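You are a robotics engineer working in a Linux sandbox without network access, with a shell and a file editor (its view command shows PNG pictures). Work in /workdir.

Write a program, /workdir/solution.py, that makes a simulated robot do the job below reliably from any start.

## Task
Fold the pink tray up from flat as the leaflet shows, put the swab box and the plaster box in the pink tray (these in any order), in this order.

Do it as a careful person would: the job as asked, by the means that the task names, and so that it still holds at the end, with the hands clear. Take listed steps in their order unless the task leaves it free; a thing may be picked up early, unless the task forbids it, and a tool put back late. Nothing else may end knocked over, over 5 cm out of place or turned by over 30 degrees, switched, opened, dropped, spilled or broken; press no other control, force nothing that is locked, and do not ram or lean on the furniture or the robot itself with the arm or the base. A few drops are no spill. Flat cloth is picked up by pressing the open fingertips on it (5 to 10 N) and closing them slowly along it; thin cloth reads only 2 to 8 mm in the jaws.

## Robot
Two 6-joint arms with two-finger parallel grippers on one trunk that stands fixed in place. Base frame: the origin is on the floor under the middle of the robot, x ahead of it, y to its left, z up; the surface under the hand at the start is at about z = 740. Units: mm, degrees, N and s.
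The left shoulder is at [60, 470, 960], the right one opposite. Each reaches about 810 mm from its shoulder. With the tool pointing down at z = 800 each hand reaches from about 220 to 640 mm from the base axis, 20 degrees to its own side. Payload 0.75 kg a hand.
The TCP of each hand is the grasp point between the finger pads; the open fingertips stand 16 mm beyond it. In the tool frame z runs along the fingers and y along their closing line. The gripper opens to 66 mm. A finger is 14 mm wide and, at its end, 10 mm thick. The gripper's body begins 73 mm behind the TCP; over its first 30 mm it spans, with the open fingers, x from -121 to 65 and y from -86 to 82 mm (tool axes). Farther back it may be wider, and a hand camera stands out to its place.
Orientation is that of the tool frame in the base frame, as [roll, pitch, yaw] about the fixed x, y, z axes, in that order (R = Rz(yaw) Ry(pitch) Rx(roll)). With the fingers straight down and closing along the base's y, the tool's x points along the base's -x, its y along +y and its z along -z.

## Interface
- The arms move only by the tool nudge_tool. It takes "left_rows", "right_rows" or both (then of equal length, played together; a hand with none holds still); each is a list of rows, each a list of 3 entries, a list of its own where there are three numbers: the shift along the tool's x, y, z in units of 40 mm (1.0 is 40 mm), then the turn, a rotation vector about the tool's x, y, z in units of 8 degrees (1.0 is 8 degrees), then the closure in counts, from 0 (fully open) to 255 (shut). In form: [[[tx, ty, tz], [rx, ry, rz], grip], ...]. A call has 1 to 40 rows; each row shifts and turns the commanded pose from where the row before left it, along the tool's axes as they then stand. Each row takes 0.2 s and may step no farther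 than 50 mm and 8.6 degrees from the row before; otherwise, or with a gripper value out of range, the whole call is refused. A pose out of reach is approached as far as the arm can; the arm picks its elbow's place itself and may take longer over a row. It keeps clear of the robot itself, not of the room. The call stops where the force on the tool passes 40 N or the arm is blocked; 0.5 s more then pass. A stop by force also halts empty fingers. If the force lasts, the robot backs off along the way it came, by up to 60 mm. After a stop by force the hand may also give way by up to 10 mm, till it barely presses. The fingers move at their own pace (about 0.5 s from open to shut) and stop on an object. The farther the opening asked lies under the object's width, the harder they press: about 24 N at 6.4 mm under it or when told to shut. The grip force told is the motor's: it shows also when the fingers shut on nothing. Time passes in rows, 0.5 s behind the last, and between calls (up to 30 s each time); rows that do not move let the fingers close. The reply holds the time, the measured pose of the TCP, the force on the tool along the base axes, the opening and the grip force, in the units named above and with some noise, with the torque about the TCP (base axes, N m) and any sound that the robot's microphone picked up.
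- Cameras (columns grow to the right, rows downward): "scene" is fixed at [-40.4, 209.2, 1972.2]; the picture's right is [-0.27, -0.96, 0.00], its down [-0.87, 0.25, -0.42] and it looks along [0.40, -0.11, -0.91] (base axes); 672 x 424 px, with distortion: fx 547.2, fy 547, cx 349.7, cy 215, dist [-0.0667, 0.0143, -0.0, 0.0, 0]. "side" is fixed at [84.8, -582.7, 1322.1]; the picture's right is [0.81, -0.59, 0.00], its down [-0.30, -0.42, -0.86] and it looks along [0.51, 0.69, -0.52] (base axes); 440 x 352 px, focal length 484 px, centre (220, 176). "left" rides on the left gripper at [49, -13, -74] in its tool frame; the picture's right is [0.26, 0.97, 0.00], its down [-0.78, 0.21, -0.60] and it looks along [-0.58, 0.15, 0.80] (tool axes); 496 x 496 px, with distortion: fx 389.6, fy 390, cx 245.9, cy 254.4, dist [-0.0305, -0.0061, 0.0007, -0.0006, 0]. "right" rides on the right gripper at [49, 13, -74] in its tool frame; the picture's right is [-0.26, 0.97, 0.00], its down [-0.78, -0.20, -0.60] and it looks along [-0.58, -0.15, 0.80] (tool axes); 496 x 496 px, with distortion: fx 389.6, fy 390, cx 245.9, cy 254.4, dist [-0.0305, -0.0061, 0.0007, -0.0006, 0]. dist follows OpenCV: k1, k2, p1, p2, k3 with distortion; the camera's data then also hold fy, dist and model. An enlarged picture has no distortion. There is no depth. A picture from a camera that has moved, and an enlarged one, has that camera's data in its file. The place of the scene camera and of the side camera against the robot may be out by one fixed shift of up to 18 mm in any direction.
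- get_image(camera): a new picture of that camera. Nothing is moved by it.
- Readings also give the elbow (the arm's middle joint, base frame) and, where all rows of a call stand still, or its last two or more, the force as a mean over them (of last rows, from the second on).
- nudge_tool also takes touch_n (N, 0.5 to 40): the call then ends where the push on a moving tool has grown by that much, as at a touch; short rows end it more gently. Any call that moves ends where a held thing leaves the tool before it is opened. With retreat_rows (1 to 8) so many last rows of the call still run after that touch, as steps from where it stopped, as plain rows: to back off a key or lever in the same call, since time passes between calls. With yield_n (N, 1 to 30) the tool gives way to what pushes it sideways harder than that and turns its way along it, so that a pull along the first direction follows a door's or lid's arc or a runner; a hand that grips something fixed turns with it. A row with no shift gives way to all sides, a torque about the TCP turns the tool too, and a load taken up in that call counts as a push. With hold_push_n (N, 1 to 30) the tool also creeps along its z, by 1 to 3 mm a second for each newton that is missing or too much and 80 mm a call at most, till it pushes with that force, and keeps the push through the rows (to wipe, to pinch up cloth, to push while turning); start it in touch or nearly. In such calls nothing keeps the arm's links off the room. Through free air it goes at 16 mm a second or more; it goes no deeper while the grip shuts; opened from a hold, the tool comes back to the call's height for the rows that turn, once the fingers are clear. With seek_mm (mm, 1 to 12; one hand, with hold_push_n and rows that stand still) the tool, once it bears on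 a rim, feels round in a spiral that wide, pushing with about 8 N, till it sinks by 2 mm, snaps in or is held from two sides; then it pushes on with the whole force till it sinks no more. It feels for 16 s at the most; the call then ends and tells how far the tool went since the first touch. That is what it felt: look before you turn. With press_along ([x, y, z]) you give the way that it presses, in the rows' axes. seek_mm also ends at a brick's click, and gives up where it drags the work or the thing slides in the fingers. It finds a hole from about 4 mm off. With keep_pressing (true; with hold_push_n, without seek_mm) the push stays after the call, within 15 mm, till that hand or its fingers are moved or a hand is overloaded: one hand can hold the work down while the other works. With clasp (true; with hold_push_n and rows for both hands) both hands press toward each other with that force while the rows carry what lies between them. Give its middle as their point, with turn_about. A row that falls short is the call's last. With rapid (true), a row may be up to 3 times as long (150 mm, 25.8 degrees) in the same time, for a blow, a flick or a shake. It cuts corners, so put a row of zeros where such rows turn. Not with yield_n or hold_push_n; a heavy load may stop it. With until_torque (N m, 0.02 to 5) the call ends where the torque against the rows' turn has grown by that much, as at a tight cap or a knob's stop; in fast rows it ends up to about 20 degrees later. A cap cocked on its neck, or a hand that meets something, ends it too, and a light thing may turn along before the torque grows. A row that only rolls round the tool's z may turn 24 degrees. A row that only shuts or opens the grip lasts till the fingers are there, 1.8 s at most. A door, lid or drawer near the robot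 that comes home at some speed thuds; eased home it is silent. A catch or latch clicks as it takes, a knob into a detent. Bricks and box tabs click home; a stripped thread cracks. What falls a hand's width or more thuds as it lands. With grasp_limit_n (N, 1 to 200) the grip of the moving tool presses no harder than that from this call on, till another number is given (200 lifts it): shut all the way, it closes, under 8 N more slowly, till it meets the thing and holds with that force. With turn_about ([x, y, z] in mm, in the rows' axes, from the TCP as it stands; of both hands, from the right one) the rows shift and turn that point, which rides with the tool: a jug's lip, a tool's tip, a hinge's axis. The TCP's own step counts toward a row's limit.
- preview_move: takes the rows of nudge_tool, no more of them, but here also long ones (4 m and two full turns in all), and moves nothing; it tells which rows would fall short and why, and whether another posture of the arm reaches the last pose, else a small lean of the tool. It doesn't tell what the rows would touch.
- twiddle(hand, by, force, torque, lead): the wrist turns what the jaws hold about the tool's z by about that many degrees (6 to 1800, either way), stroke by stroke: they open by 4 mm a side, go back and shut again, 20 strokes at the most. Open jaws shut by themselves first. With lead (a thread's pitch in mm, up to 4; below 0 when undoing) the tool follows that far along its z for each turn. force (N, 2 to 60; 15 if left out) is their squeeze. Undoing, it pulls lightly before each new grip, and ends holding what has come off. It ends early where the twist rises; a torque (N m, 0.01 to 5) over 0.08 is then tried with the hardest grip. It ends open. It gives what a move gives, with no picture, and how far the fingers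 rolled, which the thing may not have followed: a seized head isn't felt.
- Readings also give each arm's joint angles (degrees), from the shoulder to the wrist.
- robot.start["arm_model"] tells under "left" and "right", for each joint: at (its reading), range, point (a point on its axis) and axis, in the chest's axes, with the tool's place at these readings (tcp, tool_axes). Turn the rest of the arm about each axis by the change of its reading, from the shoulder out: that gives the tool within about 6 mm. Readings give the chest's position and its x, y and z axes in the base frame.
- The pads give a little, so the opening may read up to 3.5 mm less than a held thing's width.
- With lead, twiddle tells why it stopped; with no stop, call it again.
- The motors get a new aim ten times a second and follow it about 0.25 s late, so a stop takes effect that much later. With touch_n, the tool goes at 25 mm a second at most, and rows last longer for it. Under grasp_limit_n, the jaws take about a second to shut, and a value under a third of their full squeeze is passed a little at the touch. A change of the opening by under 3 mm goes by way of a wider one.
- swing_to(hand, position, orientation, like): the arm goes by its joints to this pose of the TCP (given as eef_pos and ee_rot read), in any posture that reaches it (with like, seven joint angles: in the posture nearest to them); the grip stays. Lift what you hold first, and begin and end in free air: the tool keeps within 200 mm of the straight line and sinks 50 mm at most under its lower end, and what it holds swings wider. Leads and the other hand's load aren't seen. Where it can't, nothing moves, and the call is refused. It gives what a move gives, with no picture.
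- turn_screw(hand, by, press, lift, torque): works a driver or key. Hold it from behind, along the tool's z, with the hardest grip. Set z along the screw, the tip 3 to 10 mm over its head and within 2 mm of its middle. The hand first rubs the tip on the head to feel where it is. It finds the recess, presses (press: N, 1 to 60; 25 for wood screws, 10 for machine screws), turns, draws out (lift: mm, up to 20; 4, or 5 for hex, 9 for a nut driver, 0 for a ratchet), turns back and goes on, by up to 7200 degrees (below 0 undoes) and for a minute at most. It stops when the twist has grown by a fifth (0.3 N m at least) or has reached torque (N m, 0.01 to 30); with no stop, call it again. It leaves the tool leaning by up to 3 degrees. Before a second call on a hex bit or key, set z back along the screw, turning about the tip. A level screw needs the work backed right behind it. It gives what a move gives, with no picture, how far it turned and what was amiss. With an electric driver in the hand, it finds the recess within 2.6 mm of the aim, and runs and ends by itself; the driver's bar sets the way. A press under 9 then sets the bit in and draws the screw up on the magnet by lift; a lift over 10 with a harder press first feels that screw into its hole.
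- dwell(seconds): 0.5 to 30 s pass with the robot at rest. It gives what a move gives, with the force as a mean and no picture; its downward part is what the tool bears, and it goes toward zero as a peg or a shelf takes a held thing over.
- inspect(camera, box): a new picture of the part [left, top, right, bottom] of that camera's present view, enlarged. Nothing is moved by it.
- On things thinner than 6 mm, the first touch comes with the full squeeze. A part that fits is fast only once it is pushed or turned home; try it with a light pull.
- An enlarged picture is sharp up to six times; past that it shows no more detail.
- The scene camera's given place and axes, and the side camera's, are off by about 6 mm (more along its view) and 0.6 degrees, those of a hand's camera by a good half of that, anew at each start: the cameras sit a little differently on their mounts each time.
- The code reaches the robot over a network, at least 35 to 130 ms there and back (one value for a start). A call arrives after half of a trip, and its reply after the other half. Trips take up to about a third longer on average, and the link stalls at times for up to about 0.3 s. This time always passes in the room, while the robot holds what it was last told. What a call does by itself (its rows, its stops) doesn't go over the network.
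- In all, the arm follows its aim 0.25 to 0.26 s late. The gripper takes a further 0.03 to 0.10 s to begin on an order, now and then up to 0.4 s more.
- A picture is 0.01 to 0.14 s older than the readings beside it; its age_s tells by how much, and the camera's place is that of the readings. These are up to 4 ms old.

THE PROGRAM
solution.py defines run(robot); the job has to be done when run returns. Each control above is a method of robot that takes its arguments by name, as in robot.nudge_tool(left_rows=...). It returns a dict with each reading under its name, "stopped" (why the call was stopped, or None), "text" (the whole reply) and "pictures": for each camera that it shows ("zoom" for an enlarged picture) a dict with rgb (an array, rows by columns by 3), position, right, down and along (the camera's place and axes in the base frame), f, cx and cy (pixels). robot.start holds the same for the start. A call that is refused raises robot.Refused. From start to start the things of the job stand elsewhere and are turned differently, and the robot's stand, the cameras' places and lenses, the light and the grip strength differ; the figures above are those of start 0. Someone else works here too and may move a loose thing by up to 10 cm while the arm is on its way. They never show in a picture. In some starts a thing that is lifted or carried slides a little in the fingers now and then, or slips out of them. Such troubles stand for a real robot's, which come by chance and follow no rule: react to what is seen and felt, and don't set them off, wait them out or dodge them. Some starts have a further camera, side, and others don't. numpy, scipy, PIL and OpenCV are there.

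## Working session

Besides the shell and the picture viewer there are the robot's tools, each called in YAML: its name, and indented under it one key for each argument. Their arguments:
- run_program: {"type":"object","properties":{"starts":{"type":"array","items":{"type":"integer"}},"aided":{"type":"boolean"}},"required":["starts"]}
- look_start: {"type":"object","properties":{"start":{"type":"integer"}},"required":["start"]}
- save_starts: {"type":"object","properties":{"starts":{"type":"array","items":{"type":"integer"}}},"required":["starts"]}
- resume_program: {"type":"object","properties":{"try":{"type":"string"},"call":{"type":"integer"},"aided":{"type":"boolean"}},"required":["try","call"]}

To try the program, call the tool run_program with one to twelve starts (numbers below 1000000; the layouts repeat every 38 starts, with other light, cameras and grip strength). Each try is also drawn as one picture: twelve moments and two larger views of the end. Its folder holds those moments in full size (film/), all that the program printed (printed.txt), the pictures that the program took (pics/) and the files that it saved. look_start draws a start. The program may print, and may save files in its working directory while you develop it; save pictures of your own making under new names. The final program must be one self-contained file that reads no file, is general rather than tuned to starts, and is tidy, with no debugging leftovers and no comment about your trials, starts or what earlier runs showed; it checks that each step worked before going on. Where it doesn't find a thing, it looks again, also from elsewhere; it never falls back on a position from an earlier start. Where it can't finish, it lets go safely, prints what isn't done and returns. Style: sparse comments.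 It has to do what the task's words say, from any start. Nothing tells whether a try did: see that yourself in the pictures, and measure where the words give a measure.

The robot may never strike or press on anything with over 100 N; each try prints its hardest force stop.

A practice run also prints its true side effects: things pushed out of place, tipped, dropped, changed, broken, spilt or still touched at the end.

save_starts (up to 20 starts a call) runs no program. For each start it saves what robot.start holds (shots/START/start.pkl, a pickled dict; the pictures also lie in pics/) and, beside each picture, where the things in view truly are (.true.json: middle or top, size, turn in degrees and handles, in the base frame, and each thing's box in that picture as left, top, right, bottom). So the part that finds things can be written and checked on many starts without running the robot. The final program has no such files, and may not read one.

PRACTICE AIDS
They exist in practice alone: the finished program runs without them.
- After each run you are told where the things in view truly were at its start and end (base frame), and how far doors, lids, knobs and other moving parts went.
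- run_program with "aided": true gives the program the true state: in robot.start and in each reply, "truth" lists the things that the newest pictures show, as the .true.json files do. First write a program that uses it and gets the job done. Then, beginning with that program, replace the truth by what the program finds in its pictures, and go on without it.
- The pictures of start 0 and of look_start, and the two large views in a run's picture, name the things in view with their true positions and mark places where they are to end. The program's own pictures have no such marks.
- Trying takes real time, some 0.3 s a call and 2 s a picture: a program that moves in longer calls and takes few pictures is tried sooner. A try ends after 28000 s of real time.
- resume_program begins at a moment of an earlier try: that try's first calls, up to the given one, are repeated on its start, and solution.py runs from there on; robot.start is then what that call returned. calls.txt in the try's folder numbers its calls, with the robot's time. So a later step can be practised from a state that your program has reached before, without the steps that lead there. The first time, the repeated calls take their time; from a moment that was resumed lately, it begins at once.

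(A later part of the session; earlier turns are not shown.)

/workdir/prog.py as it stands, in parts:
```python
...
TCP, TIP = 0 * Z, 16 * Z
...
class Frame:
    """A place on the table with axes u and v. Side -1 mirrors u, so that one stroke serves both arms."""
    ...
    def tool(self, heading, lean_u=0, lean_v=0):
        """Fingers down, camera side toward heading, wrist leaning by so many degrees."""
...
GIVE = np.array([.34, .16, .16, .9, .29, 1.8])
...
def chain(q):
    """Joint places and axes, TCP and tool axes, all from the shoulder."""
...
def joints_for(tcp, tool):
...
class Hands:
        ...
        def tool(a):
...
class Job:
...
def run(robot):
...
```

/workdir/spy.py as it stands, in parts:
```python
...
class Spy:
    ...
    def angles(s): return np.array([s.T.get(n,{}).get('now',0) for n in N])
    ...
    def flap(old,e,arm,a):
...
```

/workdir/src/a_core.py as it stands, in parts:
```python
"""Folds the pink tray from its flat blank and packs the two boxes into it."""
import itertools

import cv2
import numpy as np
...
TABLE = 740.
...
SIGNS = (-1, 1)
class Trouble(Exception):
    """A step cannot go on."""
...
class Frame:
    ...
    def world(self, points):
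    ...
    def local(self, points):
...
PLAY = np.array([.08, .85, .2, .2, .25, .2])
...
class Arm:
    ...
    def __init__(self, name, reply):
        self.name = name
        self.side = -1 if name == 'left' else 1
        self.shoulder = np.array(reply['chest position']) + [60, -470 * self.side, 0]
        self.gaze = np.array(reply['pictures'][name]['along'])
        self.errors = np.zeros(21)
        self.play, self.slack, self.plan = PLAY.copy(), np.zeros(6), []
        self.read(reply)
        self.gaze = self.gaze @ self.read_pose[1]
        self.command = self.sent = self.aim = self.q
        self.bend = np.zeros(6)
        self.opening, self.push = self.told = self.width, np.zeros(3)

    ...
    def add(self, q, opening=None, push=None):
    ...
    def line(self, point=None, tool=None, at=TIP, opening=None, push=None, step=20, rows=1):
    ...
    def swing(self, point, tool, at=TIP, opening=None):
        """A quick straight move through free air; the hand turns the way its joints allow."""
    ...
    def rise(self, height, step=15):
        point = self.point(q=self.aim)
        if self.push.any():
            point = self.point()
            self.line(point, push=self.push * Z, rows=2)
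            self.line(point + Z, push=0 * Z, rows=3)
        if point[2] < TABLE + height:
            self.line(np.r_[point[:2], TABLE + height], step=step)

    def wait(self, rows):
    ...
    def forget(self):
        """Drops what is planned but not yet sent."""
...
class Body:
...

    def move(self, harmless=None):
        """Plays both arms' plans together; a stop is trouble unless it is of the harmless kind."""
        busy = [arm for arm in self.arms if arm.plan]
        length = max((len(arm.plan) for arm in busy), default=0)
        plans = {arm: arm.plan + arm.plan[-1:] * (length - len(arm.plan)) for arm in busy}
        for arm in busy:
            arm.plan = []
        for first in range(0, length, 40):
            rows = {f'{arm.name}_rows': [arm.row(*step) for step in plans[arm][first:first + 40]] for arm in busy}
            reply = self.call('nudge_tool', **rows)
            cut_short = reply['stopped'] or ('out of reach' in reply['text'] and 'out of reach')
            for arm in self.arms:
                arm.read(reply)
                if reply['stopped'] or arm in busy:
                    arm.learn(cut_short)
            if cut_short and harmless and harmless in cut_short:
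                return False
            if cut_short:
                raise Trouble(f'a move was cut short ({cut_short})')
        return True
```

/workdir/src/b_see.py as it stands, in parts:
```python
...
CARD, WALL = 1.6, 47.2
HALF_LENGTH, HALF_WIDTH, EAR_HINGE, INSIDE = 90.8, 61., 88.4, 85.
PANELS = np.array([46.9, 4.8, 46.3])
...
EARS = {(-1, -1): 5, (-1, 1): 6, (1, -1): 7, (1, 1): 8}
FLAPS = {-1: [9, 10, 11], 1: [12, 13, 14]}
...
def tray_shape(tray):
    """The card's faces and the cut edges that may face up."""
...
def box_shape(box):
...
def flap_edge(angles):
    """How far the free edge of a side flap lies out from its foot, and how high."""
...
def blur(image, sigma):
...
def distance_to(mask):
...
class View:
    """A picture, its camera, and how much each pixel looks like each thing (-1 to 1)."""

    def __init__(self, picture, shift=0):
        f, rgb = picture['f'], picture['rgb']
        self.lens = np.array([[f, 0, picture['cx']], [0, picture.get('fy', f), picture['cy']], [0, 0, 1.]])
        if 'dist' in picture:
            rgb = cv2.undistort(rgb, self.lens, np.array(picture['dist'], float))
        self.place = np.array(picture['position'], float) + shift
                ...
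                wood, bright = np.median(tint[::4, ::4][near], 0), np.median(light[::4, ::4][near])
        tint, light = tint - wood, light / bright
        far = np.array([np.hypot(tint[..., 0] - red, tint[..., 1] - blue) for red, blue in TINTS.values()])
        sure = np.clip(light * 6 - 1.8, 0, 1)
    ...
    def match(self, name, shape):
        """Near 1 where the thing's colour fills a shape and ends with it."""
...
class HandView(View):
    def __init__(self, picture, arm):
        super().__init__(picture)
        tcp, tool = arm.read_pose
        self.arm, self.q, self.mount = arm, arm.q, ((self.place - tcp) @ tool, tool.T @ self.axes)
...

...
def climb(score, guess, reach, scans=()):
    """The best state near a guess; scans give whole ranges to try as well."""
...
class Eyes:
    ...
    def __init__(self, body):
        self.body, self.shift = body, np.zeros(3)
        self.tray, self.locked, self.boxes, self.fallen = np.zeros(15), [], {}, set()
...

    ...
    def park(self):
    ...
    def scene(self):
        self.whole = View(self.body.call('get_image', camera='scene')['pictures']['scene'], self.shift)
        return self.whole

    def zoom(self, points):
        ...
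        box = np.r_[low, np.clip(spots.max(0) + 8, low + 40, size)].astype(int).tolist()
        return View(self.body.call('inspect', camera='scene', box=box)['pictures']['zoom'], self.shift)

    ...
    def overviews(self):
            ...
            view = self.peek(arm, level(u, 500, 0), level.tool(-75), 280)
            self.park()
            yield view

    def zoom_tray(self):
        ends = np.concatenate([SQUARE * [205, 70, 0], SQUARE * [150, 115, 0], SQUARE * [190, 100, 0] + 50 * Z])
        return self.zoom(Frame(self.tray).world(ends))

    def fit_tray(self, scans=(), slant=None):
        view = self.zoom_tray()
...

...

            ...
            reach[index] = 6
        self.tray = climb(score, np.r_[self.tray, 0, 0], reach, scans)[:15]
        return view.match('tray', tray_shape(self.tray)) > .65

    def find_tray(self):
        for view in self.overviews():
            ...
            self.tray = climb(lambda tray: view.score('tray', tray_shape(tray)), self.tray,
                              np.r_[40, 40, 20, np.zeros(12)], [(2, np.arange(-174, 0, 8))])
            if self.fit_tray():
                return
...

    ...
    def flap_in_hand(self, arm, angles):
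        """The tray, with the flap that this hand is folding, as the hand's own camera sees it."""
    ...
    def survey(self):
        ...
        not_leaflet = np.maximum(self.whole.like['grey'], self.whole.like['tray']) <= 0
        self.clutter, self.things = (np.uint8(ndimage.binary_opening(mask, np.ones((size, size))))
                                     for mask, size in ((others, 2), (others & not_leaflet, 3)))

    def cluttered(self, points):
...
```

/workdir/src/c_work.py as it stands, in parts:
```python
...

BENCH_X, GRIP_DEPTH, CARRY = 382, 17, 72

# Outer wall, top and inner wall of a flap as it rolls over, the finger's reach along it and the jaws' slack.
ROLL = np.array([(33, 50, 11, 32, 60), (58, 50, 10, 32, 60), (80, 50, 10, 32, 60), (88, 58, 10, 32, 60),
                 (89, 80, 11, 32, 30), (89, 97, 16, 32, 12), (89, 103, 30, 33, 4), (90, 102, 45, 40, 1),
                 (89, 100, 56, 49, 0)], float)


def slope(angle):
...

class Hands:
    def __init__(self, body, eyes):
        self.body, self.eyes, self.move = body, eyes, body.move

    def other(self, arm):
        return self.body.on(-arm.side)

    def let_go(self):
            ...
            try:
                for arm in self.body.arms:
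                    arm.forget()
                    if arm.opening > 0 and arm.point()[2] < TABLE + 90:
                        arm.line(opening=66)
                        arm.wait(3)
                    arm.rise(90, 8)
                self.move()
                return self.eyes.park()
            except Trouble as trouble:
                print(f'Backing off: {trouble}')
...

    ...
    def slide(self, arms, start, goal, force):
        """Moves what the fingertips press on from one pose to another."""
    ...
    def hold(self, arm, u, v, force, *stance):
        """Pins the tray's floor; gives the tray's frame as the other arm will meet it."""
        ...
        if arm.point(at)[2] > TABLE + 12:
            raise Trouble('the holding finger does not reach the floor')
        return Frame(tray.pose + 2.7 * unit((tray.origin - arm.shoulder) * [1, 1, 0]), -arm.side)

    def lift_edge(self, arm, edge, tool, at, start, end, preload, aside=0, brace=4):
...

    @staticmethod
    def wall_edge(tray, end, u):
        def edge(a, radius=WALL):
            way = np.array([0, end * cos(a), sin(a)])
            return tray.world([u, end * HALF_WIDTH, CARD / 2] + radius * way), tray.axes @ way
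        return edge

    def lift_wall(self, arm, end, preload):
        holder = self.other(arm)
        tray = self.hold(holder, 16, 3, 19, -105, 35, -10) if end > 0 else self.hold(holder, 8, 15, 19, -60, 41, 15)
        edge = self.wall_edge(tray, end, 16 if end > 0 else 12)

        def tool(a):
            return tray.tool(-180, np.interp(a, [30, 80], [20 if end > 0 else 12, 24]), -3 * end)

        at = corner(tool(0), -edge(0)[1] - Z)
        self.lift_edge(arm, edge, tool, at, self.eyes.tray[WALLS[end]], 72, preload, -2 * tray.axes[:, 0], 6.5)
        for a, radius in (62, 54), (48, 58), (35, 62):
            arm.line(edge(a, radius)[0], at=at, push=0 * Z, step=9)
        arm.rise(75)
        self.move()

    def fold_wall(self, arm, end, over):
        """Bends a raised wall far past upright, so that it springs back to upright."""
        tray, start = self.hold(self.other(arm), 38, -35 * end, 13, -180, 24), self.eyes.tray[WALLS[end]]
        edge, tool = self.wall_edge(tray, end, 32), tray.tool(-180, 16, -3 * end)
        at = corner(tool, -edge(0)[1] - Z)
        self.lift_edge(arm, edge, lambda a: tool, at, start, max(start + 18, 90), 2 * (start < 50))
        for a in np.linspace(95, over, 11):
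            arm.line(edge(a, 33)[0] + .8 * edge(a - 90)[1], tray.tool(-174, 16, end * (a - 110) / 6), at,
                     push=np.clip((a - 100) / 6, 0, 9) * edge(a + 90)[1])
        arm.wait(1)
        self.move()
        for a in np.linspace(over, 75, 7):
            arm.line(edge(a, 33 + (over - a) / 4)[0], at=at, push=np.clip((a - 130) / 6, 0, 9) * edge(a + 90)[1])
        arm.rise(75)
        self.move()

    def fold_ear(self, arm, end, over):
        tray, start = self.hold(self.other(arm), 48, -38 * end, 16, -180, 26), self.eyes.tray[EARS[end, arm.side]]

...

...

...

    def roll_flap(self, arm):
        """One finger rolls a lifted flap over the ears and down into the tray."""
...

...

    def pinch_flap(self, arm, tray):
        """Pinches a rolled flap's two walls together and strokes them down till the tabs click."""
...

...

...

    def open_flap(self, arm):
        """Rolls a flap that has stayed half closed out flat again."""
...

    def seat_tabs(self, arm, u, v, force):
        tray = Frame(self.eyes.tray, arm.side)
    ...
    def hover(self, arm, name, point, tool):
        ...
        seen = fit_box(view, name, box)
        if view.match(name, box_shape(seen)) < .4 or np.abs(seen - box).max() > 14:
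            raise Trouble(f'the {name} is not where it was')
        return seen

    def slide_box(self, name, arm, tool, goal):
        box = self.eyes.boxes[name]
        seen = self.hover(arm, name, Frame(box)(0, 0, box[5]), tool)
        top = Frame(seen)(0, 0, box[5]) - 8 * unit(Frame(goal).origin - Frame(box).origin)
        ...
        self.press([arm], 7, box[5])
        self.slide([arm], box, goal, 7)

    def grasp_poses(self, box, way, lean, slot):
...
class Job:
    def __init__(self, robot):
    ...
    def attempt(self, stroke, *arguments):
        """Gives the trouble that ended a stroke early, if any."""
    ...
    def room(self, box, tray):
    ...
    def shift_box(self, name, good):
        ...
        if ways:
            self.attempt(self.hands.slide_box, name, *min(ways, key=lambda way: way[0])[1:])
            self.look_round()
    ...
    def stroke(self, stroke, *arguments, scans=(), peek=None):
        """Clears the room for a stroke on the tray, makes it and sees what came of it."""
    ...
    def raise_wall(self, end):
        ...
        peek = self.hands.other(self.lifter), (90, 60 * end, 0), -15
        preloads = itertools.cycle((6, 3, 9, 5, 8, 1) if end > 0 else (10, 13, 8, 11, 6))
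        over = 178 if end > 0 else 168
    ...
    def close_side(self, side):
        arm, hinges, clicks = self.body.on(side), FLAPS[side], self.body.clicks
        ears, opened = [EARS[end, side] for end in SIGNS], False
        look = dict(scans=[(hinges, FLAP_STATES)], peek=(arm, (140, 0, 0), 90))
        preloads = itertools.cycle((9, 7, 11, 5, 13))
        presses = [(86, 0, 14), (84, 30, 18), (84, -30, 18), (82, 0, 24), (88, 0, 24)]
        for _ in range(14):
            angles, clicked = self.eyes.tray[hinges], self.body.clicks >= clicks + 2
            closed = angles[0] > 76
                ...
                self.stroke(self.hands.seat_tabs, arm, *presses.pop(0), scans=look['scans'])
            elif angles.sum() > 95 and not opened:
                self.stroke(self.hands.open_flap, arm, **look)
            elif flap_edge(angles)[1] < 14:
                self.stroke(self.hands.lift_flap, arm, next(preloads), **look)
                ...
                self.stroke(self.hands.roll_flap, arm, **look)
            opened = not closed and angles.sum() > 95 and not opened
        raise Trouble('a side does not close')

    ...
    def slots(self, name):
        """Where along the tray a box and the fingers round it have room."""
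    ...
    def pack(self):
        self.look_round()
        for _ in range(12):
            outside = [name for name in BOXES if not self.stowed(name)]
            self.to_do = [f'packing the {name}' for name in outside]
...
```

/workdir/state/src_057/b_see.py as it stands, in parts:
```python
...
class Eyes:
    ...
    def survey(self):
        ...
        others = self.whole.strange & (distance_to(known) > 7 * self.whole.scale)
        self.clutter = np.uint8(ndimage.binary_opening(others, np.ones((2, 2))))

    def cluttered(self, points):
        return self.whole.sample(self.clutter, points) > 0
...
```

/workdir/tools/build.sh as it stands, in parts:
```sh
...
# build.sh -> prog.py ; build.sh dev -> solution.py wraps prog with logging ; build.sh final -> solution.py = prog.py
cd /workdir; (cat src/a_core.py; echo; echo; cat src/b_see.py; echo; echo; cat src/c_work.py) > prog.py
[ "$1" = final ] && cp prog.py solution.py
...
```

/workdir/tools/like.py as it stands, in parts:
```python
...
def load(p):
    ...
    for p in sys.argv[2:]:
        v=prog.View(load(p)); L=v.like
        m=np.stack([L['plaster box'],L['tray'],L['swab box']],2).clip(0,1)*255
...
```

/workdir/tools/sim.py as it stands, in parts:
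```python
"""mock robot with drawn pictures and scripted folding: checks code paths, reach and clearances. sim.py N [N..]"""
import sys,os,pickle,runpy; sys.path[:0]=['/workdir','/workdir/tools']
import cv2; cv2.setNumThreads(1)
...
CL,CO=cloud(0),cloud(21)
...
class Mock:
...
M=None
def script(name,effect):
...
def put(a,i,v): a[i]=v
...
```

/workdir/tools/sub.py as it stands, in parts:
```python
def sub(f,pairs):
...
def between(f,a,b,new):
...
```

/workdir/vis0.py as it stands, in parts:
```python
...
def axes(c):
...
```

```bash
cd /workdir; python tools/brief.py 057 | grep -o "## [0-9]*\|lift_wall([^)]*)\|<[0-9]* FORCE .> [a-z_]*([LR]\?\|lift_flap([^)]*)" | tr '\n' ' '; echo; python - <<'E'
import prog,numpy as np
from prog import *
def comp(u,v,stance,side,tray=(385,-27,-90)):
    f=Frame(tray,side); tool=f.tool(*stance); sh=np.array([60,-470*side,960.])
    p=f(u,v,2); q=joints_for(p-tool@TIP-sh,tool); pl,ax,tcp,_=chain(q)
    J=np.cross(ax,p-sh-pl); C=(J.T*np.radians(GIVE))@J/1000; C=f.axes.T@C@f.axes
    return f'{stance} side{side} Czz {C[2,2]:.2f} Czu/Czz {C[2,0]/C[2,2]:.2f} Czv/Czz {C[2,1]/C[2,2]:.2f} Cuu {C[0,0]:.2f} Cvv {C[1,1]:.2f}  q{q.round()}'
for side in -1,1:
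  for a in [(16,3,(-105,35,-10)),(16,3,(-105,35,0)),(8,15,(-60,41,15)),(38,-35,(-180,24)),(40,0,(-180,24)),(95,0,(-90,20,-8)),(52,0,(-90,20,-8)),(52,0,(-90,12,8)),(95,0,(-90,4,8))]: print(a[:2],comp(*a,side))
E
```

```text
## 2 lift_wall(R -1 10 FW^70) <153 FORCE l> lift_wall(R lift_wall(R 1 3 BW^63) lift_flap(R 9 ROW^30 RWT^32 RIW^14) <290 FORCE r> roll_flap(R <305 FORCE l> drag( <541 FORCE l> drag( <553 FORCE r> drag( <565 FORCE r> drag( <577 FORCE r> drag( <589 FORCE r> drag( ## 3 lift_wall(L -1 10 FW^65) lift_wall(L 1 6 BW^64) lift_flap(R 9 ROW^20 RWT^39 RIW^14) lift_flap(L 9 LOW^28 LWT^30 LIW^14) ## 4 <70 FORCE l> drag( <84 FORCE l> drag( lift_wall(L -1 10 FW^66) <175 FORCE r> lift_wall(L lift_wall(L 1 3 BW^19) lift_wall(L 1 9 BW^69) lift_flap(R 9 ROW^23 RWT^33 RIW^14) lift_flap(L 9 LOW^28 LWT^32 LIW^15) ## 9 lift_wall(R -1 10 FW^70) lift_wall(R 1 6 BW^66) lift_flap(R 9 RWT^14 RIW^14) lift_flap(R 7 ROW^23 RWT^36 RIW^14) <245 FORCE r> roll_flap(R <260 FORCE l> drag( <273 FORCE l> drag( <286 FORCE l> drag( <303 FORCE r> roll_flap(R lift_flap(L 9 LOW^26 LWT^32 LIW^14) ## 22 lift_wall(L -1 10 FW^62) lift_wall(L 1 6 BW^53) lift_flap(R 9 ROW^23 RWT^38 RIW^14) lift_flap(L 9 LOW^24 LWT^35 LIW^14) ## 30 lift_wall(L -1 10 FW^66) lift_wall(L 1 6 BW^66) lift_flap(R 9 ROW^22 RWT^35 RIW^14) lift_flap(L 9 LOW^29 LWT^34 LIW^15) 
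(16, 3) (-105, 35, -10) side-1 Czz 1.26 Czu/Czz -0.45 Czv/Czz 0.39 Cuu 1.01 Cvv 1.82  q[-51.  45.  91. -54.  17. -17.]
(16, 3) (-105, 35, 0) side-1 Czz 1.27 Czu/Czz -0.47 Czv/Czz 0.37 Cuu 1.05 Cvv 1.85  q[-47.  48.  84. -50.  31. -23.]
(8, 15) (-60, 41, 15) side-1 Czz 1.38 Czu/Czz -0.45 Czv/Czz 0.31 Cuu 1.13 Cvv 1.89  q[-42.  56.  70. -56.  51.  25.]
(38, -35) (-180, 24) side-1 Czz 1.09 Czu/Czz -0.55 Czv/Czz 0.37 Cuu 1.03 Cvv 1.70  q[ -52.   43.   89.  -28.   32. -120.]
(40, 0) (-180, 24) side-1 Czz 1.16 Czu/Czz -0.51 Czv/Czz 0.37 Cuu 1.14 Cvv 1.72  q[ -49.   46.   83.  -27.   36. -119.]
(95, 0) (-90, 20, -8) side-1 Czz 1.00 Czu/Czz -0.54 Czv/Czz 0.48 Cuu 1.11 Cvv 1.43  q[-48.  38.  97. -18.  25. -33.]
(52, 0) (-90, 20, -8) side-1 Czz 1.13 Czu/Czz -0.52 Czv/Czz 0.40 Cuu 1.15 Cvv 1.60  q[-51.  43.  88. -13.  29. -42.]
(52, 0) (-90, 12, 8) side-1 Czz 1.08 Czu/Czz -0.51 Czv/Czz 0.30 Cuu 1.28 Cvv 1.73  q[-48.  52.  67. -16.  58. -40.]
(95, 0) (-90, 4, 8) side-1 Czz 0.93 Czu/Czz -0.51 Czv/Czz 0.34 Cuu 1.32 Cvv 1.57  q[-47.  50.  71. -10.  62. -43.]
(16, 3) (-105, 35, -10) side1 Czz 1.07 Czu/Czz -0.48 Czv/Czz 0.43 Cuu 1.01 Cvv 1.58  q[ 46.  40. 102.  74.  17.  -7.]
(16, 3) (-105, 35, 0) side1 Czz 1.07 Czu/Czz -0.48 Czv/Czz 0.44 Cuu 1.03 Cvv 1.63  q[43. 42. 96. 58. 30.  9.]
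(8, 15) (-60, 41, 15) side1 Czz 1.18 Czu/Czz -0.48 Czv/Czz 0.38 Cuu 1.12 Cvv 1.67  q[ 37.  51.  82.  59.  50. -34.]
(38, -35) (-180, 24) side1 Czz 0.91 Czu/Czz -0.57 Czv/Czz 0.46 Cuu 0.98 Cvv 1.49  q[ 48.  37. 101.  35.  28. 108.]
(40, 0) (-180, 24) side1 Czz 0.98 Czu/Czz -0.52 Czv/Czz 0.46 Cuu 1.09 Cvv 1.51  q[ 44.  40.  94.  33.  32. 108.]
(95, 0) (-90, 20, -8) side1 Czz 0.84 Czu/Czz -0.54 Czv/Czz 0.58 Cuu 1.03 Cvv 1.29  q[ 43.  34. 108.  26.  21.  20.]
(52, 0) (-90, 20, -8) side1 Czz 0.96 Czu/Czz -0.54 Czv/Czz 0.50 Cuu 1.09 Cvv 1.40  q[ 47.  37. 100.  19.  24.  31.]
(52, 0) (-90, 12, 8) side1 Czz 0.92 Czu/Czz -0.54 Czv/Czz 0.39 Cuu 1.27 Cvv 1.48  q[44. 45. 81. 18. 52. 33.]
(95, 0) (-90, 4, 8) side1 Czz 0.78 Czu/Czz -0.53 Czv/Czz 0.43 Cuu 1.30 Cvv 1.35  q[43. 43. 84. 10. 56. 37.]
```

```bash
cd /workdir
cp -r src state/src_058; python - <<'E'
import sys,glob; sys.path.insert(0,'tools'); import like,prog,numpy as np
def est(p,wood=prog.WOOD,rad=(.2,)*4):
    im=prog.blur(like.load(p)['rgb'],.8)[::4,::4]+3; t=np.log(im[...,::2]/im[...,1:2]); l=im.mean(2)
    for r in rad:
        near=(np.linalg.norm(t-wood,axis=2)<r)&(l>35)
        if near.sum()>200: wood=np.median(t[near],0); b=np.median(l[near])
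    return wood,near.mean(),b
for s in 3,29,31,6:
  for cam in 'left','right','scene':
    ps=sorted(glob.glob(f'runs/058_start{s}/pics/*_{cam}.png')); ps=ps[:4]+ps[-3:] if cam!='scene' else ps[:1]+sorted(glob.glob(f'runs/058_start{s}/pics/*_zoom.png'))[-4:]
    print(s,cam,' | '.join('%.2f %.2f f%.1f b%.0f'%(*w,f,b) for w,f,b in map(est,ps)))
E
```

```text
3 left 0.21 -0.41 f0.4 b84 | 0.21 -0.39 f0.5 b98 | 0.20 -0.39 f0.3 b104 | 0.21 -0.40 f0.4 b88 | 0.27 -0.44 f0.2 b105 | 0.27 -0.45 f0.2 b98 | 0.27 -0.45 f0.2 b91
3 right 0.24 -0.38 f0.4 b117 | 0.24 -0.39 f0.4 b108 | 0.22 -0.32 f0.2 b129 | 0.24 -0.39 f0.3 b128 | 0.23 -0.36 f0.5 b118 | 0.24 -0.35 f0.4 b119 | 0.23 -0.35 f0.6 b126
3 scene 0.19 -0.39 f0.3 b93 | 0.20 -0.40 f0.6 b102 | 0.19 -0.38 f0.8 b110 | 0.19 -0.38 f0.7 b108 | 0.20 -0.40 f0.6 b102
29 left 0.22 -0.42 f0.3 b68 | 0.21 -0.39 f0.4 b77 | 0.21 -0.39 f0.3 b88 | 0.21 -0.40 f0.3 b88 | 0.24 -0.43 f0.4 b70 | 0.23 -0.42 f0.4 b75 | 0.24 -0.43 f0.4 b71
29 right 0.19 -0.37 f0.3 b88 | 0.17 -0.34 f0.4 b82 | 0.16 -0.32 f0.2 b101 | 0.17 -0.35 f0.4 b90 | 0.17 -0.34 f0.4 b82 | 0.16 -0.32 f0.2 b101 | 0.17 -0.35 f0.4 b90
29 scene 0.30 -0.41 f0.3 b78 | 0.30 -0.43 f0.7 b86 | 0.29 -0.39 f0.5 b94 | 0.30 -0.41 f0.5 b90 | 0.30 -0.42 f0.8 b88
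31 left 0.20 -0.39 f0.3 b84 | 0.21 -0.39 f0.5 b85 | 0.20 -0.39 f0.3 b82 | 0.20 -0.38 f0.4 b84 | 0.21 -0.35 f0.4 b72 | 0.19 -0.35 f0.5 b88 | 0.20 -0.38 f0.3 b91
31 right 0.28 -0.45 f0.4 b89 | 0.20 -0.38 f0.3 b71 | 0.19 -0.36 f0.3 b91 | 0.22 -0.39 f0.2 b92 | 0.23 -0.35 f0.4 b89 | 0.20 -0.36 f0.5 b97 | 0.21 -0.39 f0.5 b82
31 scene 0.05 -0.32 f0.3 b67 | 0.03 -0.29 f0.7 b79 | 0.04 -0.30 f0.7 b78 | 0.03 -0.29 f0.7 b79 | 0.03 -0.29 f0.7 b79
6 left 0.24 -0.43 f0.4 b75 | 0.22 -0.39 f0.4 b106 | 0.23 -0.41 f0.3 b83 | 0.24 -0.43 f0.4 b79 | 0.23 -0.39 f0.4 b96 | 0.23 -0.39 f0.4 b96 | 0.22 -0.38 f0.5 b102
6 right 0.23 -0.41 f0.4 b126 | 0.24 -0.43 f0.4 b105 | 0.21 -0.38 f0.3 b126 | 0.23 -0.43 f0.2 b118 | 0.23 -0.42 f0.3 b117 | 0.23 -0.44 f0.4 b129 | 0.24 -0.44 f0.2 b117
6 scene 0.20 -0.40 f0.3 b94 | 0.23 -0.42 f0.6 b101 | 0.23 -0.42 f0.6 b101 | 0.23 -0.42 f0.6 b101 | 0.22 -0.42 f0.6 b102
```

```bash
cd /workdir; cat tools/sub.py; cat > /tmp/e1.py <<'E'
import sys; sys.path.insert(0,'/workdir/tools')
from sub import sub,between
A,B,C='src/a_core.py','src/b_see.py','src/c_work.py'
sub(A,[("import itertools\n","import itertools\nimport re\n"),
("self.play, self.slack, self.plan = PLAY.copy(), np.zeros(6), []\n","self.play, self.slack, self.plan = PLAY.copy(), np.zeros(6), []\n        self.pin, self.woods = None, []\n"),
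("""        point = self.point(q=self.aim)
        if self.push.any():""","""        point, self.pin = self.point(q=self.aim), None
        if self.push.any():"""),
('''    def move(self, harmless=None):
        """Plays both arms' plans together; a stop is trouble unless it is of the harmless kind."""''',
'''    def move(self, harmless=None, jolts=2):
        """Plays both arms' plans together. A stop is trouble, unless it is harmless or a jolt to a pinning finger."""'''),
("""            if cut_short and harmless and harmless in cut_short:
                return False
            if cut_short:
                raise Trouble(f'a move was cut short ({cut_short})')
""","""            if not cut_short:
                continue
            holder = next((arm for arm in self.arms if arm.pin), None)
            if holder and jolts:
                for share in .25, .5, .75, 1:
                    holder.add(holder.pin[0], 0, share * holder.pin[1])
                self.move(jolts=0)
                jolt = re.search(rf'row (\\d+) \\({holder.name} hand\\): the force', cut_short)
                if jolt and holder not in busy:
                    for step in plans[busy[0]][first + int(jolt[1]) - 1:]:
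                        busy[0].add(*step)
                    return self.move(harmless, jolts - 1)
            if harmless and harmless in cut_short:
                return False
            raise Trouble(f'a move was cut short ({cut_short})')
""")])
sub(B,[("def __init__(self, picture, shift=0):","def __init__(self, picture, woods, shift=0):"),
("        tint, light = tint - wood, light / bright\n","        woods.append(wood)\n        tint, light = tint - np.median(woods, 0), light / bright\n"),
("super().__init__(picture)\n","super().__init__(picture, arm.woods)\n"),
("self.body, self.shift = body, np.zeros(3)","self.body, self.shift, self.woods = body, np.zeros(3), []"),
("['pictures']['scene'], self.shift)","['pictures']['scene'], self.woods, self.shift)"),
("['pictures']['zoom'], self.shift)","['pictures']['zoom'], self.woods, self.shift)"),
("""        self.tray = climb(score, np.r_[self.tray, 0, 0], reach, scans)[:15]
""","""        start = np.r_[self.tray, 0, 0]
        state = climb(score, start, reach, scans)
        if view.match('tray', tray_shape(state)) < .93:
            shifted = climb(score, start, np.r_[35, 35, 10, np.zeros(14)], scans)
            state = max(state, climb(score, shifted, reach, scans), key=score)
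        self.tray = state[:15]
"""),
("""        self.park()
        if not self.fit_tray(scans, slant):
            self.find_tray()
            self.fit_tray(scans, slant)
""","""        self.park()
        before = self.tray.copy()
        if not self.fit_tray(scans, slant):
            self.tray = before.copy()
            self.find_tray(scans)
        if np.abs(self.tray - before)[:2].max() > 12:
            self.fit_tray(scans, slant)
"""),
("    def find_tray(self):","    def find_tray(self, scans=()):"),
("[(2, np.arange(-174, 0, 8))])\n            if self.fit_tray():","[(2, np.arange(-174, 0, 8))])\n            if self.fit_tray(scans):"),
("""        self.clutter, self.things = (np.uint8(ndimage.binary_opening(mask, np.ones((size, size))))
                                     for mask, size in ((others, 2), (others & not_leaflet, 3)))
""","""        self.clutter = np.uint8(ndimage.binary_opening(others, np.ones((2, 2))))
        self.things = np.uint8(distance_to(ndimage.binary_opening(others & not_leaflet, np.ones((3, 3)))) < 4)
"""),
])
sub(C,[("""ROLL = np.array([(33, 50, 11, 32, 60), (58, 50, 10, 32, 60), (80, 50, 10, 32, 60), (88, 58, 10, 32, 60),
                 (89, 80, 11, 32, 30), (89, 97, 16, 32, 12), (89, 103, 30, 33, 4), (90, 102, 45, 40, 1),
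                 (89, 100, 56, 49, 0)], float)
""","""# The top is creased first; otherwise it stays half folded on the ears and holds the tabs above their slots.
CREASE = np.array([(31, 52, 11, 32, 60), (27, 78, 11, 32, 60), (27, 102, 11, 32, 60), (33, 62, 10, 32, 60)], float)
RAISE = np.array([CREASE[-1], (56, 58, 10, 32, 60)])
ROLL = np.array([RAISE[-1], (77, 56, 10, 32, 60), (85, 61, 10, 32, 60), (86, 80, 11, 32, 30), (87, 97, 16, 32, 12),
                 (89, 103, 30, 33, 4), (90, 102, 45, 40, 1), (89, 100, 56, 49, 0)])
"""),
("self.body, self.eyes, self.move = body, eyes, body.move\n","self.body, self.eyes, self.move = body, eyes, body.move\n        self.unseen = np.zeros(6)\n"),
("""                for arm in self.body.arms:
                    arm.forget()
                    if arm.opening > 0 and arm.point()[2] < TABLE + 90:
                        arm.line(opening=66)
                        arm.wait(3)
                    arm.rise(90, 8)
                self.move()
""","""                for arm in self.body.arms:
                    arm.forget()
                for arm in sorted(self.body.arms, key=lambda arm: bool(arm.pin)):
                    if arm.opening > 0 and arm.point()[2] < TABLE + 90:
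                        arm.line(opening=66)
                        arm.wait(3)
                    arm.rise(90, 8)
                    self.move()
"""),
("""            raise Trouble('the holding finger does not reach the floor')
""","""            raise Trouble('the holding finger does not reach the floor')
        arm.pin = arm.aim, arm.push
"""),
("""        if view.match(name, box_shape(seen)) < .4 or np.abs(seen - box).max() > 14:
            raise Trouble(f'the {name} is not where it was')
        return seen
""","""        if view.match(name, box_shape(seen)) > .4 and np.abs(seen - box).max() < 14:
            return seen
        confirmed, self.unseen = np.abs(self.unseen - box).max() < 5, box
        if confirmed:
            return box
        raise Trouble(f'the {name} is not where it was')
"""),
("""    def slide_box(self, name, arm, tool, goal):
        box = self.eyes.boxes[name]
""","""    def slide_box(self, name, arm, tool, goal, on_blank):
        box = self.eyes.boxes[name]
        if on_blank:
            self.hold(self.other(arm), 70, -35, 17, -90, 24, -8)
"""),
("""        self.slide([arm], box, goal, 7)
""","""        self.slide([arm], box, goal, 7)
"""),
("self.attempt(self.hands.slide_box, name, *min(ways, key=lambda way: way[0])[1:])",
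 "on_blank = self.eyes.tray[3:].max() < 45 and self.room(box, self.eyes.tray) < -4\n            self.attempt(self.hands.slide_box, name, *min(ways, key=lambda way: way[0])[1:], on_blank)"),
("itertools.cycle((6, 3, 9, 5, 8, 1) if end > 0 else (10, 13, 8, 11, 6))","itertools.cycle((5, 3, 7, 9, 4, 1) if end > 0 else (12, 10, 13, 8, 11, 6))"),
("""        ears, opened = [EARS[end, side] for end in SIGNS], False
""","""        ears = [EARS[end, side] for end in SIGNS]
"""),
("""            elif angles.sum() > 95 and not opened:
                self.stroke(self.hands.open_flap, arm, **look)
""","""            elif angles[2] > 28:
                self.stroke(self.hands.close_flap, arm, **look)
"""),
("            opened = not closed and angles.sum() > 95 and not opened\n",""),
("for _ in range(14):\n            angles, clicked","for _ in range(12):\n            angles, clicked"),
])
between(C,"    def roll_flap(self, arm):","    def pinch_flap(",'''    @staticmethod
    def reach(arm, tray, point, lean, opening, thickness=8.5, heading=90, **pace):
        """Places the tip of the finger that is nearer the tray's middle."""
        arm.line(tray.world(point), tray.tool(heading, lean), TIP + inward(tray) * (opening / 2 + thickness), opening, **pace)

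    def roll_along(self, arm, tray, path):
        for before, after in zip(path, path[1:]):
            for outer, top, inner, along, slack in np.linspace(before, after, 5)[1:]:
                way = outer + top + inner
                lean = np.interp(way, [90, 130], [-2, min(10, 90 - outer)])
                apex, past = FOOT + PANELS[0] * slope(outer), way > 180 - lean
                point = apex + PANELS[1] * slope(outer + top) + (along - 8.5 * past) * slope(way) + .8 * slope(way - 90)
                opening = np.clip((apex - point) @ slope(-lean) + .8 + slack, 6, 66)
                self.reach(arm, tray, point, lean, opening, 8.5 * (not past))
            self.move('left the tool')

    def roll_flap(self, arm):
        """One finger rolls a lifted flap over the ears and down into the tray."""
        tray = self.hold(self.other(arm), 40, 0, 15, -180, 24)
        far, high = flap_edge(self.eyes.tray[FLAPS[arm.side]])
        low = max(high - 12, 8)
        arm.swing(tray(HALF_LENGTH + far + 14, 0, 85), tray.tool(72, 12), TIP + 8.5 * inward(tray), 0)
        self.move()
        self.reach(arm, tray, [HALF_LENGTH + far + 14, 0, low], 12, 0, heading=72, step=7)
        self.reach(arm, tray, [HALF_LENGTH + far - 4, 0, low], 12, 0, heading=72, step=4)
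        self.move()
        radius, first = np.hypot(far, high), np.degrees(np.arctan2(high, far))
        for k in np.linspace(0, 1, 12)[1:]:
            lean, edge = 12 - 14 * k, (radius + k * (min(radius, 83) - radius)) * slope(first + 4 + k * (58 - first))
            self.reach(arm, tray, HALF_LENGTH * X + edge - (12 - k) * slope(90 - lean), lean,
                       66 * np.clip(1.5 * k - .5, 0, 1), heading=72 + 18 * k)
        self.move()
        self.roll_along(arm, tray, CREASE)
        self.roll_along(arm, tray, RAISE)

        # The finger sticks where it has met the card; the rest of the path has to suit that place.
        seen, path = self.eyes.flap_in_hand(arm, (54, 62, 10)), ROLL.copy()
        outer, top = seen[FLAPS[arm.side][:2]]
        finger = Frame(seen, arm.side).local(arm.point(TIP + inward(tray) * (arm.width / 2 + 8.5)))
        along = np.linalg.norm((finger - FOOT - PANELS[0] * slope(outer) - PANELS[1] * slope(outer + top))[::2])
        path[1:-1, 3] += np.clip(along - 31, -10, 4)
        self.roll_along(arm, tray, path)
        self.pinch_flap(arm, tray)

    def close_flap(self, arm):
        """Straddles a flap that has sprung half open again and closes it between both fingers."""
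        tray, start = self.hold(self.other(arm), 50, 0, 15, -180, 26), self.eyes.tray[FLAPS[arm.side][0]]
        tool, at = tray.tool(90, 10), TIP - 30 * inward(tray)
        spot = FOOT + 38 * slope(start) + 12 * X
        arm.swing(tray(spot[0], 0, 90), tool, at, 60)
        arm.line(tray.world(spot), at=at, step=7)
        self.move()
        for a in np.linspace(start, 89, 9):
            arm.line(tray.world(FOOT + 38 * slope(a) + X), at=at, step=4)
        self.move()
        self.reach(arm, tray, FOOT + [-27, 0, 46], 12, 29, 0, rows=6)
        self.move()
        self.roll_along(arm, tray, ROLL[-5:] * [1, 1, 1, 1, 0])
        self.pinch_flap(arm, tray)

''')
between(C,"    def open_flap(self, arm):","    def seat_tabs(","")
sub(C,[("BENCH_X, GRIP_DEPTH, CARRY = 382, 17, 72\n","BENCH_X, GRIP_DEPTH, CARRY = 382, 17, 72\nFOOT = np.array([HALF_LENGTH, 0, CARD / 2])\n"),
("class Hands:",'''def inward(tray):
    """The tool's axis toward the tray's middle while a hand works on a flap."""
    return np.sign(-tray.axes[:, 0] @ tray.tool(90)[:, 1]) * Y


class Hands:''')])
E
python /tmp/e1.py && tools/build.sh dev && cat tools/sim.py | cut -c1-260
```

```text
def sub(f,pairs):
    s=open(f).read()
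    for a,b in pairs:
        assert s.count(a)==1,(s.count(a),a)
        s=s.replace(a,b)
    open(f,'w').write(s)
def between(f,a,b,new):
    s=open(f).read(); i=s.index(a); j=s.index(b,i); open(f,'w').write(s[:i]+new+s[j:])
"""mock robot with drawn pictures and scripted folding: checks code paths, reach and clearances. sim.py N [N..]"""
import sys,os,pickle,runpy; sys.path[:0]=['/workdir','/workdir/tools']
import cv2; cv2.setNumThreads(1)
import prog,spy,tru
from prog import *
from scipy.spatial import cKDTree
def cloud(side):
    B=[((-25,25),(-65-side,65+side),(-103,-73)),((-121,0),(-27,27),(-130,-73)),((30,65),(-25,25),(-100,-70)),((-30,30),(-40,40),(-200,-100)),((-20,20),(-20-side*1.5,20+side*1.5),(-70,-35))]
    return np.concatenate([np.stack(np.meshgrid(*[np.linspace(*r,max(2,int((r[1]-r[0])/12)+1)) for r in b]),-1).reshape(-1,3) for b in B])
CL,CO=cloud(0),cloud(21)
def gap(P,b,z0=0):
    l=Frame(b).local(P)-[0,0,(b[5]+z0)/2]; return (np.abs(l)-np.r_[b[3:5],b[5]-z0]/2).max(1).min()
class Mock:
    Refused=RuntimeError
    def __init__(s,n):
        s.rng=np.random.default_rng(n); s.start=pickle.load(open(f'/workdir/shots/{n}/start.pkl','rb')); th={}
        for k in(n%38+76,n%38+38,n%38,n): th.update(tru.things(k))
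        c,y=tru.frame(th); s.tray=np.r_[c,y,np.zeros(12)]; s.boxes={b:np.r_[th[b]['centre'][:2],th[b]['yaw'],54,86,36] for b in BOXES}
        P=[t['centre'] for k,t in th.items() if 'pack' in k and t['yaw']>0]
        bx,by=th['sale burst']['centre'][:2] if 'sale burst' in th else (max(P,key=lambda p:p[1])[0]+53,max(P,key=lambda p:p[1])[1]+745) if P else (530,325)
        s.obst={'burst':(np.r_[bx,by,0,4,112,137],40,(200,170,20)),'stand':(np.r_[bx,by,0,30,30,20],0,(90,70,30)),'tile':(np.r_[bx-193,by+27,0,5,36,64],0,(200,200,200)),'pack':(np.r_[bx-53,by-795,4,44,184,72],0,(30,30,30))}
        s.foot=bx+143; s.err=s.rng.normal(0,1,3)*[12,12,8]; s.n=0; s.held={}
        s.P={h:Arm(h,s.start).read_pose for h in('left','right')}; s.now=dict(s.P); s.r={k:v for k,v in s.start.items() if k!='pictures'}; s.eff={h:Arm(h,s.start).q for h in s.P}
        s.mount={h:((s.start['pictures'][h]['position']-s.P[h][0])@s.P[h][1],s.P[h][1].T@np.stack([s.start['pictures'][h][k] for k in('right','down','along')],1)) for h in s.P}
        s.worst={}; s.name=''; s.heard=''
    def truth(s):
        T=[dict(name='pink tray',centre=[*s.tray[:2],741],yaw=s.tray[2],tilt=0)]+[dict(name='pink tray '+n,now=a) for n,a in zip(spy.N,s.tray[3:])]
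        return T+[dict(name=n,centre=[*b[:2],758],yaw=b[2],tilt=0) for n,b in s.boxes.items()]
    def near(s,what,d):
        if d<s.worst.get(what,(999,))[0]: s.worst[what]=(d,s.name,s.n)
    def nudge_tool(s,**k):
        s.n+=1; r=dict(s.r); r['text']=s.heard; s.heard=''; n=max(len(k.get(h+'_rows',[])) for h in s.P); assert 1<=n<=40; r['time']=r['time']+.2*n+.6
        for i in range(n):
            C={}
            for h in s.P:
                sh=np.array([60,470 if h=='left' else -470,960.]); w=r[h+'_width']
                if h+'_rows' in k:
                    t,o,g=k[h+'_rows'][i]; p,R=s.P[h]; assert np.linalg.norm(t)<=1.25 and np.linalg.norm(o)<=1.075; s.P[h]=(p+R@np.array(t)*40,R@turn(np.array(o)*8)); w=66*(1-g/255)
                    c=joints_for(s.P[h][0]-sh,s.P[h][1]); s.eff[h]=np.clip(s.eff[h],c-PLAY-DRAG,c+PLAY+DRAG)
                p,R=chain(s.eff[h])[2:]; p=p+sh; tip=p+R@corner(R); floor=741.6; T=Frame(s.tray).local(tip); side=1 if T[0]>0 else -1
                if w<3 and abs(abs(T[0])-88)<14 and abs(T[1])<60 and s.tray[FLAPS[side]].sum()>200: floor=788
                for name,b in s.boxes.items():
                    l=Frame(b).local(p+R@TIP)
                    if (abs(l[:2])<b[3:5]/2).all() and h not in s.held:
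                        if w<3 and l[2]>15: floor=776
                        elif w<53<r[h+'_width'] and l[2]<30: s.held[h]=name
                if h in s.held:
                    s.boxes[s.held[h]][:3]=*(p+R@TIP)[:2],np.degrees(np.arctan2(R[1,1],R[0,1]))
                    if w>55: del s.held[h]
                    w=max(w,53.5)
                f=max(0,floor-tip[2]); p=p+f*Z; s.now[h]=p,R; r[h+'_width']=w
                r[h+'_eef_pos']=p; r[h+'_ee_rot']=Rotation.from_matrix(R).as_euler('xyz',degrees=True); r[h+'_contact_force']=f*1.6*Z; r[h+'_ft_torque']=0*Z; C[h]=P=p+(CO if w>30 else CL)@R.T
                s.near('plate',np.maximum(P[:,0]-160,P[:,2]-833).min()); s.near('leaflet',((s.foot+(P[:,2]-740)*.727-P[:,0])*.81).min())
                for o,(b,z0,_) in s.obst.items(): s.near(o,gap(P,b,z0))
                for b in s.boxes.values():
                    if s.name not in('pack','slide_box'): s.near('box',gap(np.r_[P,p+np.array([(x,y*(w/2+8.5+(16-z)*.25),z) for x in(-7,7) for y in SIGNS for z in(16,0,-16)])@R.T],b))
                if s.name in('pack','slide_box') and s.tray[3]>45: s.near('tray',gap(P[:-60],np.r_[s.tray[:3],182,122,48]))
            s.near('hands',cKDTree(C['left']).query(C['right'],distance_upper_bound=80)[0].min())
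        r['truth']=s.truth(); s.r=r; return r
    def draw(s,c,size,place):
        im=np.full((*size,3),45,np.uint8); A=np.stack([c[k] for k in('right','down','along')],1)
        def px(P):
            d=(np.array(P,float)-place)@A; o=[]
            for a,b in zip(d,np.roll(d,-1,0)):
                if a[2]>20: o.append(a)
                if (a[2]>20)!=(b[2]>20): o.append(a+(b-a)*(20-a[2])/(b[2]-a[2]))
            d=np.array(o).reshape(-1,3); return np.round((d[:,:2]/d[:,2:]*c['f']+[c['cx'],c['cy']]).clip(-2e4,2e4)*16).astype(np.int32)
        def fill(P,col):
            q=px(P)
            if len(q): cv2.fillPoly(im,[q],col,cv2.LINE_AA,4)
        fill([(s.foot-423,-900,740),(s.foot-423,900,740),(900,900,740),(900,-900,740)],(125,100,66)); fill([(s.foot,-300,740),(s.foot,300,740),(s.foot+193,300,1005),(s.foot+193,-300,1005)],(170,170,170))
        for b,z0,col in s.obst.values():
            for F in box_shape(b)[0]: fill(np.maximum(F,[-1e3,-1e3,740+z0]),col)
        faces,cuts=tray_shape(s.tray)
        for F in faces: fill(F+.8*Z,(150,107,111))
        for u,v in itertools.product(SIGNS,SIGNS):
            if s.tray[FLAPS[u]].sum()<10: fill(Frame(s.tray).world(np.c_[SLOT*[u,v],[1.6]*5]),(125,100,66))
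        for F in cuts:
            if F[0,2]>760:
                q=px(F)
                if len(q): cv2.polylines(im,[q[:len(F)]],False,(80,57,59),1,cv2.LINE_AA,4)
        for (n,b),col in zip(s.boxes.items(),((88,120,92),(165,110,58))):
            for F in box_shape(b)[0]: fill(F,col)
        s.n+=1; return dict(c,rgb=im)
    def get_image(s,camera):
        c={k:v for k,v in s.start['pictures'][camera].items() if k not in('dist','fy')}; size=c['rgb'].shape[:2]; place=c['position']+s.err
        if camera!='scene':
            p,R=s.now[camera]; place=c['position']=p+R@s.mount[camera][0]; c['right'],c['down'],c['along']=(R@s.mount[camera][1]).T
        return dict(text='',stopped=None,truth=s.truth(),pictures={camera:s.draw(c,size,place)})
    def inspect(s,camera,box):
        c={k:v for k,v in s.start['pictures'][camera].items() if k not in('dist','fy')}; H,W=c['rgb'].shape[:2]; k=min(W/(box[2]-box[0]),H/(box[3]-box[1]))
        c.update(f=c['f']*k,cx=(c['cx']-box[0])*k,cy=(c['cy']-box[1])*k)
        return dict(text='',stopped=None,truth=s.truth(),pictures={'zoom':s.draw(c,(int((box[3]-box[1])*k),int((box[2]-box[0])*k)),c['position']+s.err)})
M=None
def script(name,effect):
    old=getattr(Hands,name)
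    def new(h,*a):
        M.name=name; before=h.eyes.tray.copy(); boxes={n:b.copy() for n,b in h.eyes.boxes.items()}
        try: old(h,*a)
        finally: M.name='' if name!='slide_box' else name
        effect(M.tray,before,boxes,*a)
        if name not in('pack','slide_box','drag'): M.tray[0]+=1.2
    new.__name__=name; setattr(Hands,name,new)
def put(a,i,v): a[i]=v
luck=lambda:M.rng.random()<.8
script('drag',lambda t,b,B,goal:put(t,slice(0,3),t[:3]+goal-b[:3]))
script('slide_box',lambda t,b,B,n,arm,tool,goal:put(M.boxes[n],slice(0,2),M.boxes[n][:2]+goal[:2]-B[n][:2]))
script('lift_wall',lambda t,b,B,arm,end,p:luck() and put(t,WALLS[end],33))
script('fold_wall',lambda t,b,B,arm,end,o:put(t,[WALLS[end],EARS[end,1],EARS[end,-1]],(83,-30,-30)))
script('fold_ear',lambda t,b,B,arm,end,o:put(t,EARS[end,arm.side],90))
script('straighten',lambda *a:0); script('pack',lambda *a:0)
script('lift_flap',lambda t,b,B,arm,p:luck() and put(t,FLAPS[arm.side],(7,14,0)))
script('roll_flap',lambda t,b,B,arm:put(t,FLAPS[arm.side],(90,86,94)))
script('open_flap',lambda *a:0); script('seat_tabs',lambda *a:setattr(M,'heard','heard: click, click'))
if __name__=='__main__':
    run=spy.wrap(vars(prog))
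    for n in map(int,sys.argv[1:]):
        os.makedirs(f'/tmp/sim/{n}',exist_ok=True); os.chdir(f'/tmp/sim/{n}'); M=Mock(n); run(M); L=open('log.txt').read()
        print(n,*[l[:110] for l in L.split('\n') if l.startswith(('bench','Stopped','END')) or ': ' in l and 'TEXT' not in l],f"slides {L.count('slide_box')} drags {L.count(' drag ')}",*[f'{k} {d:.0f} {w}' for k,(d,w,c) in M.worst.items() if d<{'box':4,'plate'
```

```bash
cd /workdir; cat > /tmp/e2.py <<'E'
import sys; sys.path.insert(0,'/workdir/tools')
from sub import sub,between
A,B,C='src/a_core.py','src/b_see.py','src/c_work.py'
between(C,"    def close_flap(self, arm):","    def pinch_flap(",'''    def close_flap(self, arm):
        """Straddles a flap that has sprung half open again and closes it between both fingers."""
        tray, start = self.hold(self.other(arm), 50, 0, 15, -180, 26), self.eyes.tray[FLAPS[arm.side][0]]
        at = TIP - 31 * inward(tray)
        arc = [np.maximum(FOOT + 48 * slope(a) - 11 * Z, 3 * Z) for a in np.linspace(start, 88, 12)]
        arm.swing(tray(arc[0][0] + 8, 0, 90), tray.tool(90, 13), at, 62)
        arm.line(tray.world(arc[0] + 8 * X), at=at, step=7)
        self.move()
        for point in arc:
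            arm.line(tray.world(point), at=at, step=4)
        self.move()
        self.reach(arm, tray, FOOT + [-27, 0, 47], 15, 29, 0, rows=7)
        self.move()
        self.roll_along(arm, tray, ROLL[-4:] * [1, 1, 1, 1, 0])
        self.pinch_flap(arm, tray)

''')
sub('tools/sim.py',[("lambda t,b,B,n,arm,tool,goal:","lambda t,b,B,n,arm,tool,goal,*o:"),("script('roll_flap',lambda t,b,B,arm:put(t,FLAPS[arm.side],(90,86,94)))","script('roll_flap',lambda t,b,B,arm:put(t,FLAPS[arm.side],(51,45,62)))"),("script('open_flap',lambda *a:0)","script('close_flap',lambda t,b,B,arm:put(t,FLAPS[arm.side],(90,86,94)))")])
sub('tools/like.py',[("prog.View(load(p))","prog.View(load(p),[])")])
E
python /tmp/e2.py && tools/build.sh dev; (python tools/sim.py 29 15 > /tmp/a.txt 2>&1 &  python tools/sim.py 28 16 > /tmp/b.txt 2>&1; wait); sleep 20; cat /tmp/a.txt /tmp/b.txt; grep -v "^  " /tmp/sim/29/log.txt | cut -c1-70 | tail -22
```

```text
29 | bench [387 34 -90] left shift [1 1 -7] | END calls 382 t958 real 108 cpu 106 clicks 4 | slides 1 drags 1 | tray 1 pack
15 | bench [397 -21 -90] right shift [0 0 0] | END calls 407 t1002 real 120 cpu 222 clicks 4 | slides 2 drags 1 | burst 0 slide_box
28 | bench [396 -21 -90] right shift [2 -2 -8] | END calls 407 t1046 real 115 cpu 112 clicks 4 | slides 1 drags 1 | tray 1 pack
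16 | bench [387 -39 -90] right shift [-1 2 5] | END calls 381 t1007 real 109 cpu 216 clicks 4 | slides 0 drags 1 | burst 4 pack
84-92 t157 lift_wall left -1 12  
96-103 t194 fold_wall left -1 168  
107-115 t231 lift_wall left 1 5  
119-126 t269 fold_wall left 1 178  
131-139 t317 fold_ear right 1 170  
141-149 t355 fold_ear right -1 170  
151-159 t396 fold_ear left 1 170  
161-169 t435 fold_ear left -1 170  
171-176 t467 straighten left  
178-186 t503 lift_flap right 9  
190-220 t580 roll_flap right  
224-245 t646 close_flap right  
249-253 t668 seat_tabs right 86 0 14  
255-263 t702 lift_flap left 9  
267-297 t780 roll_flap left  
301-322 t847 close_flap left  
326-331 t870 seat_tabs left 86 0 14  
337-346 t898 pack plaster box left 1 0 -38  
351-363 t921 slide_box swab box left  [552 10 -12 54 86 36] 0  
368-377 t954 pack swab box right -1 35 37  
The tray is folded and holds both boxes.
END calls 382 t958 real 108 cpu 106 clicks 4
```

```bash
cd /workdir; cat > /tmp/d2.py <<'E'
import sys; sys.path[:0]=['/workdir','/workdir/tools']
import sim,spy,prog,os,numpy as np
from prog import *
n=int(sys.argv[1]); M=sim.M=sim.Mock(n)
old=sim.gap
def gap(P,b,z0=0):
    d=old(P,b,z0)
    if b is M.obst['burst'][0] and d<12 and d<gap.best:
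        l=Frame(b).local(P)-[0,0,(b[5]+z0)/2]; i=(np.abs(l)-np.r_[b[3:5],b[5]-z0]/2).max(1).argmin(); gap.best=d
        gap.txt=f'{M.n} {M.name} d{d:.0f} P{P[i].round()} body{sim.CO[i] if len(P)==len(sim.CO) else sim.CL[i]} n{len(P)} tcp{M.now["left"][0].round()} R{M.now["left"][1].round(2).tolist()}'
    return d
gap.best=99; gap.txt=''; sim.gap=gap
class Done(Exception): pass
def stop(*a): raise Done
prog.Job.raise_wall=stop
try: prog.run(M)
except Done: print(gap.txt,M.obst['burst'][0])
E
python /tmp/d2.py 15
```

```text
31 slide_box d0 P[480. 269. 872.] body[-60.5  27.  -73. ] n911 tcp[476. 211. 793.] R[[-0.5, -0.86, 0.04], [-0.86, 0.51, 0.1], [-0.11, 0.01, -0.99]] [480. 325.   0.   4. 112. 137.]
```

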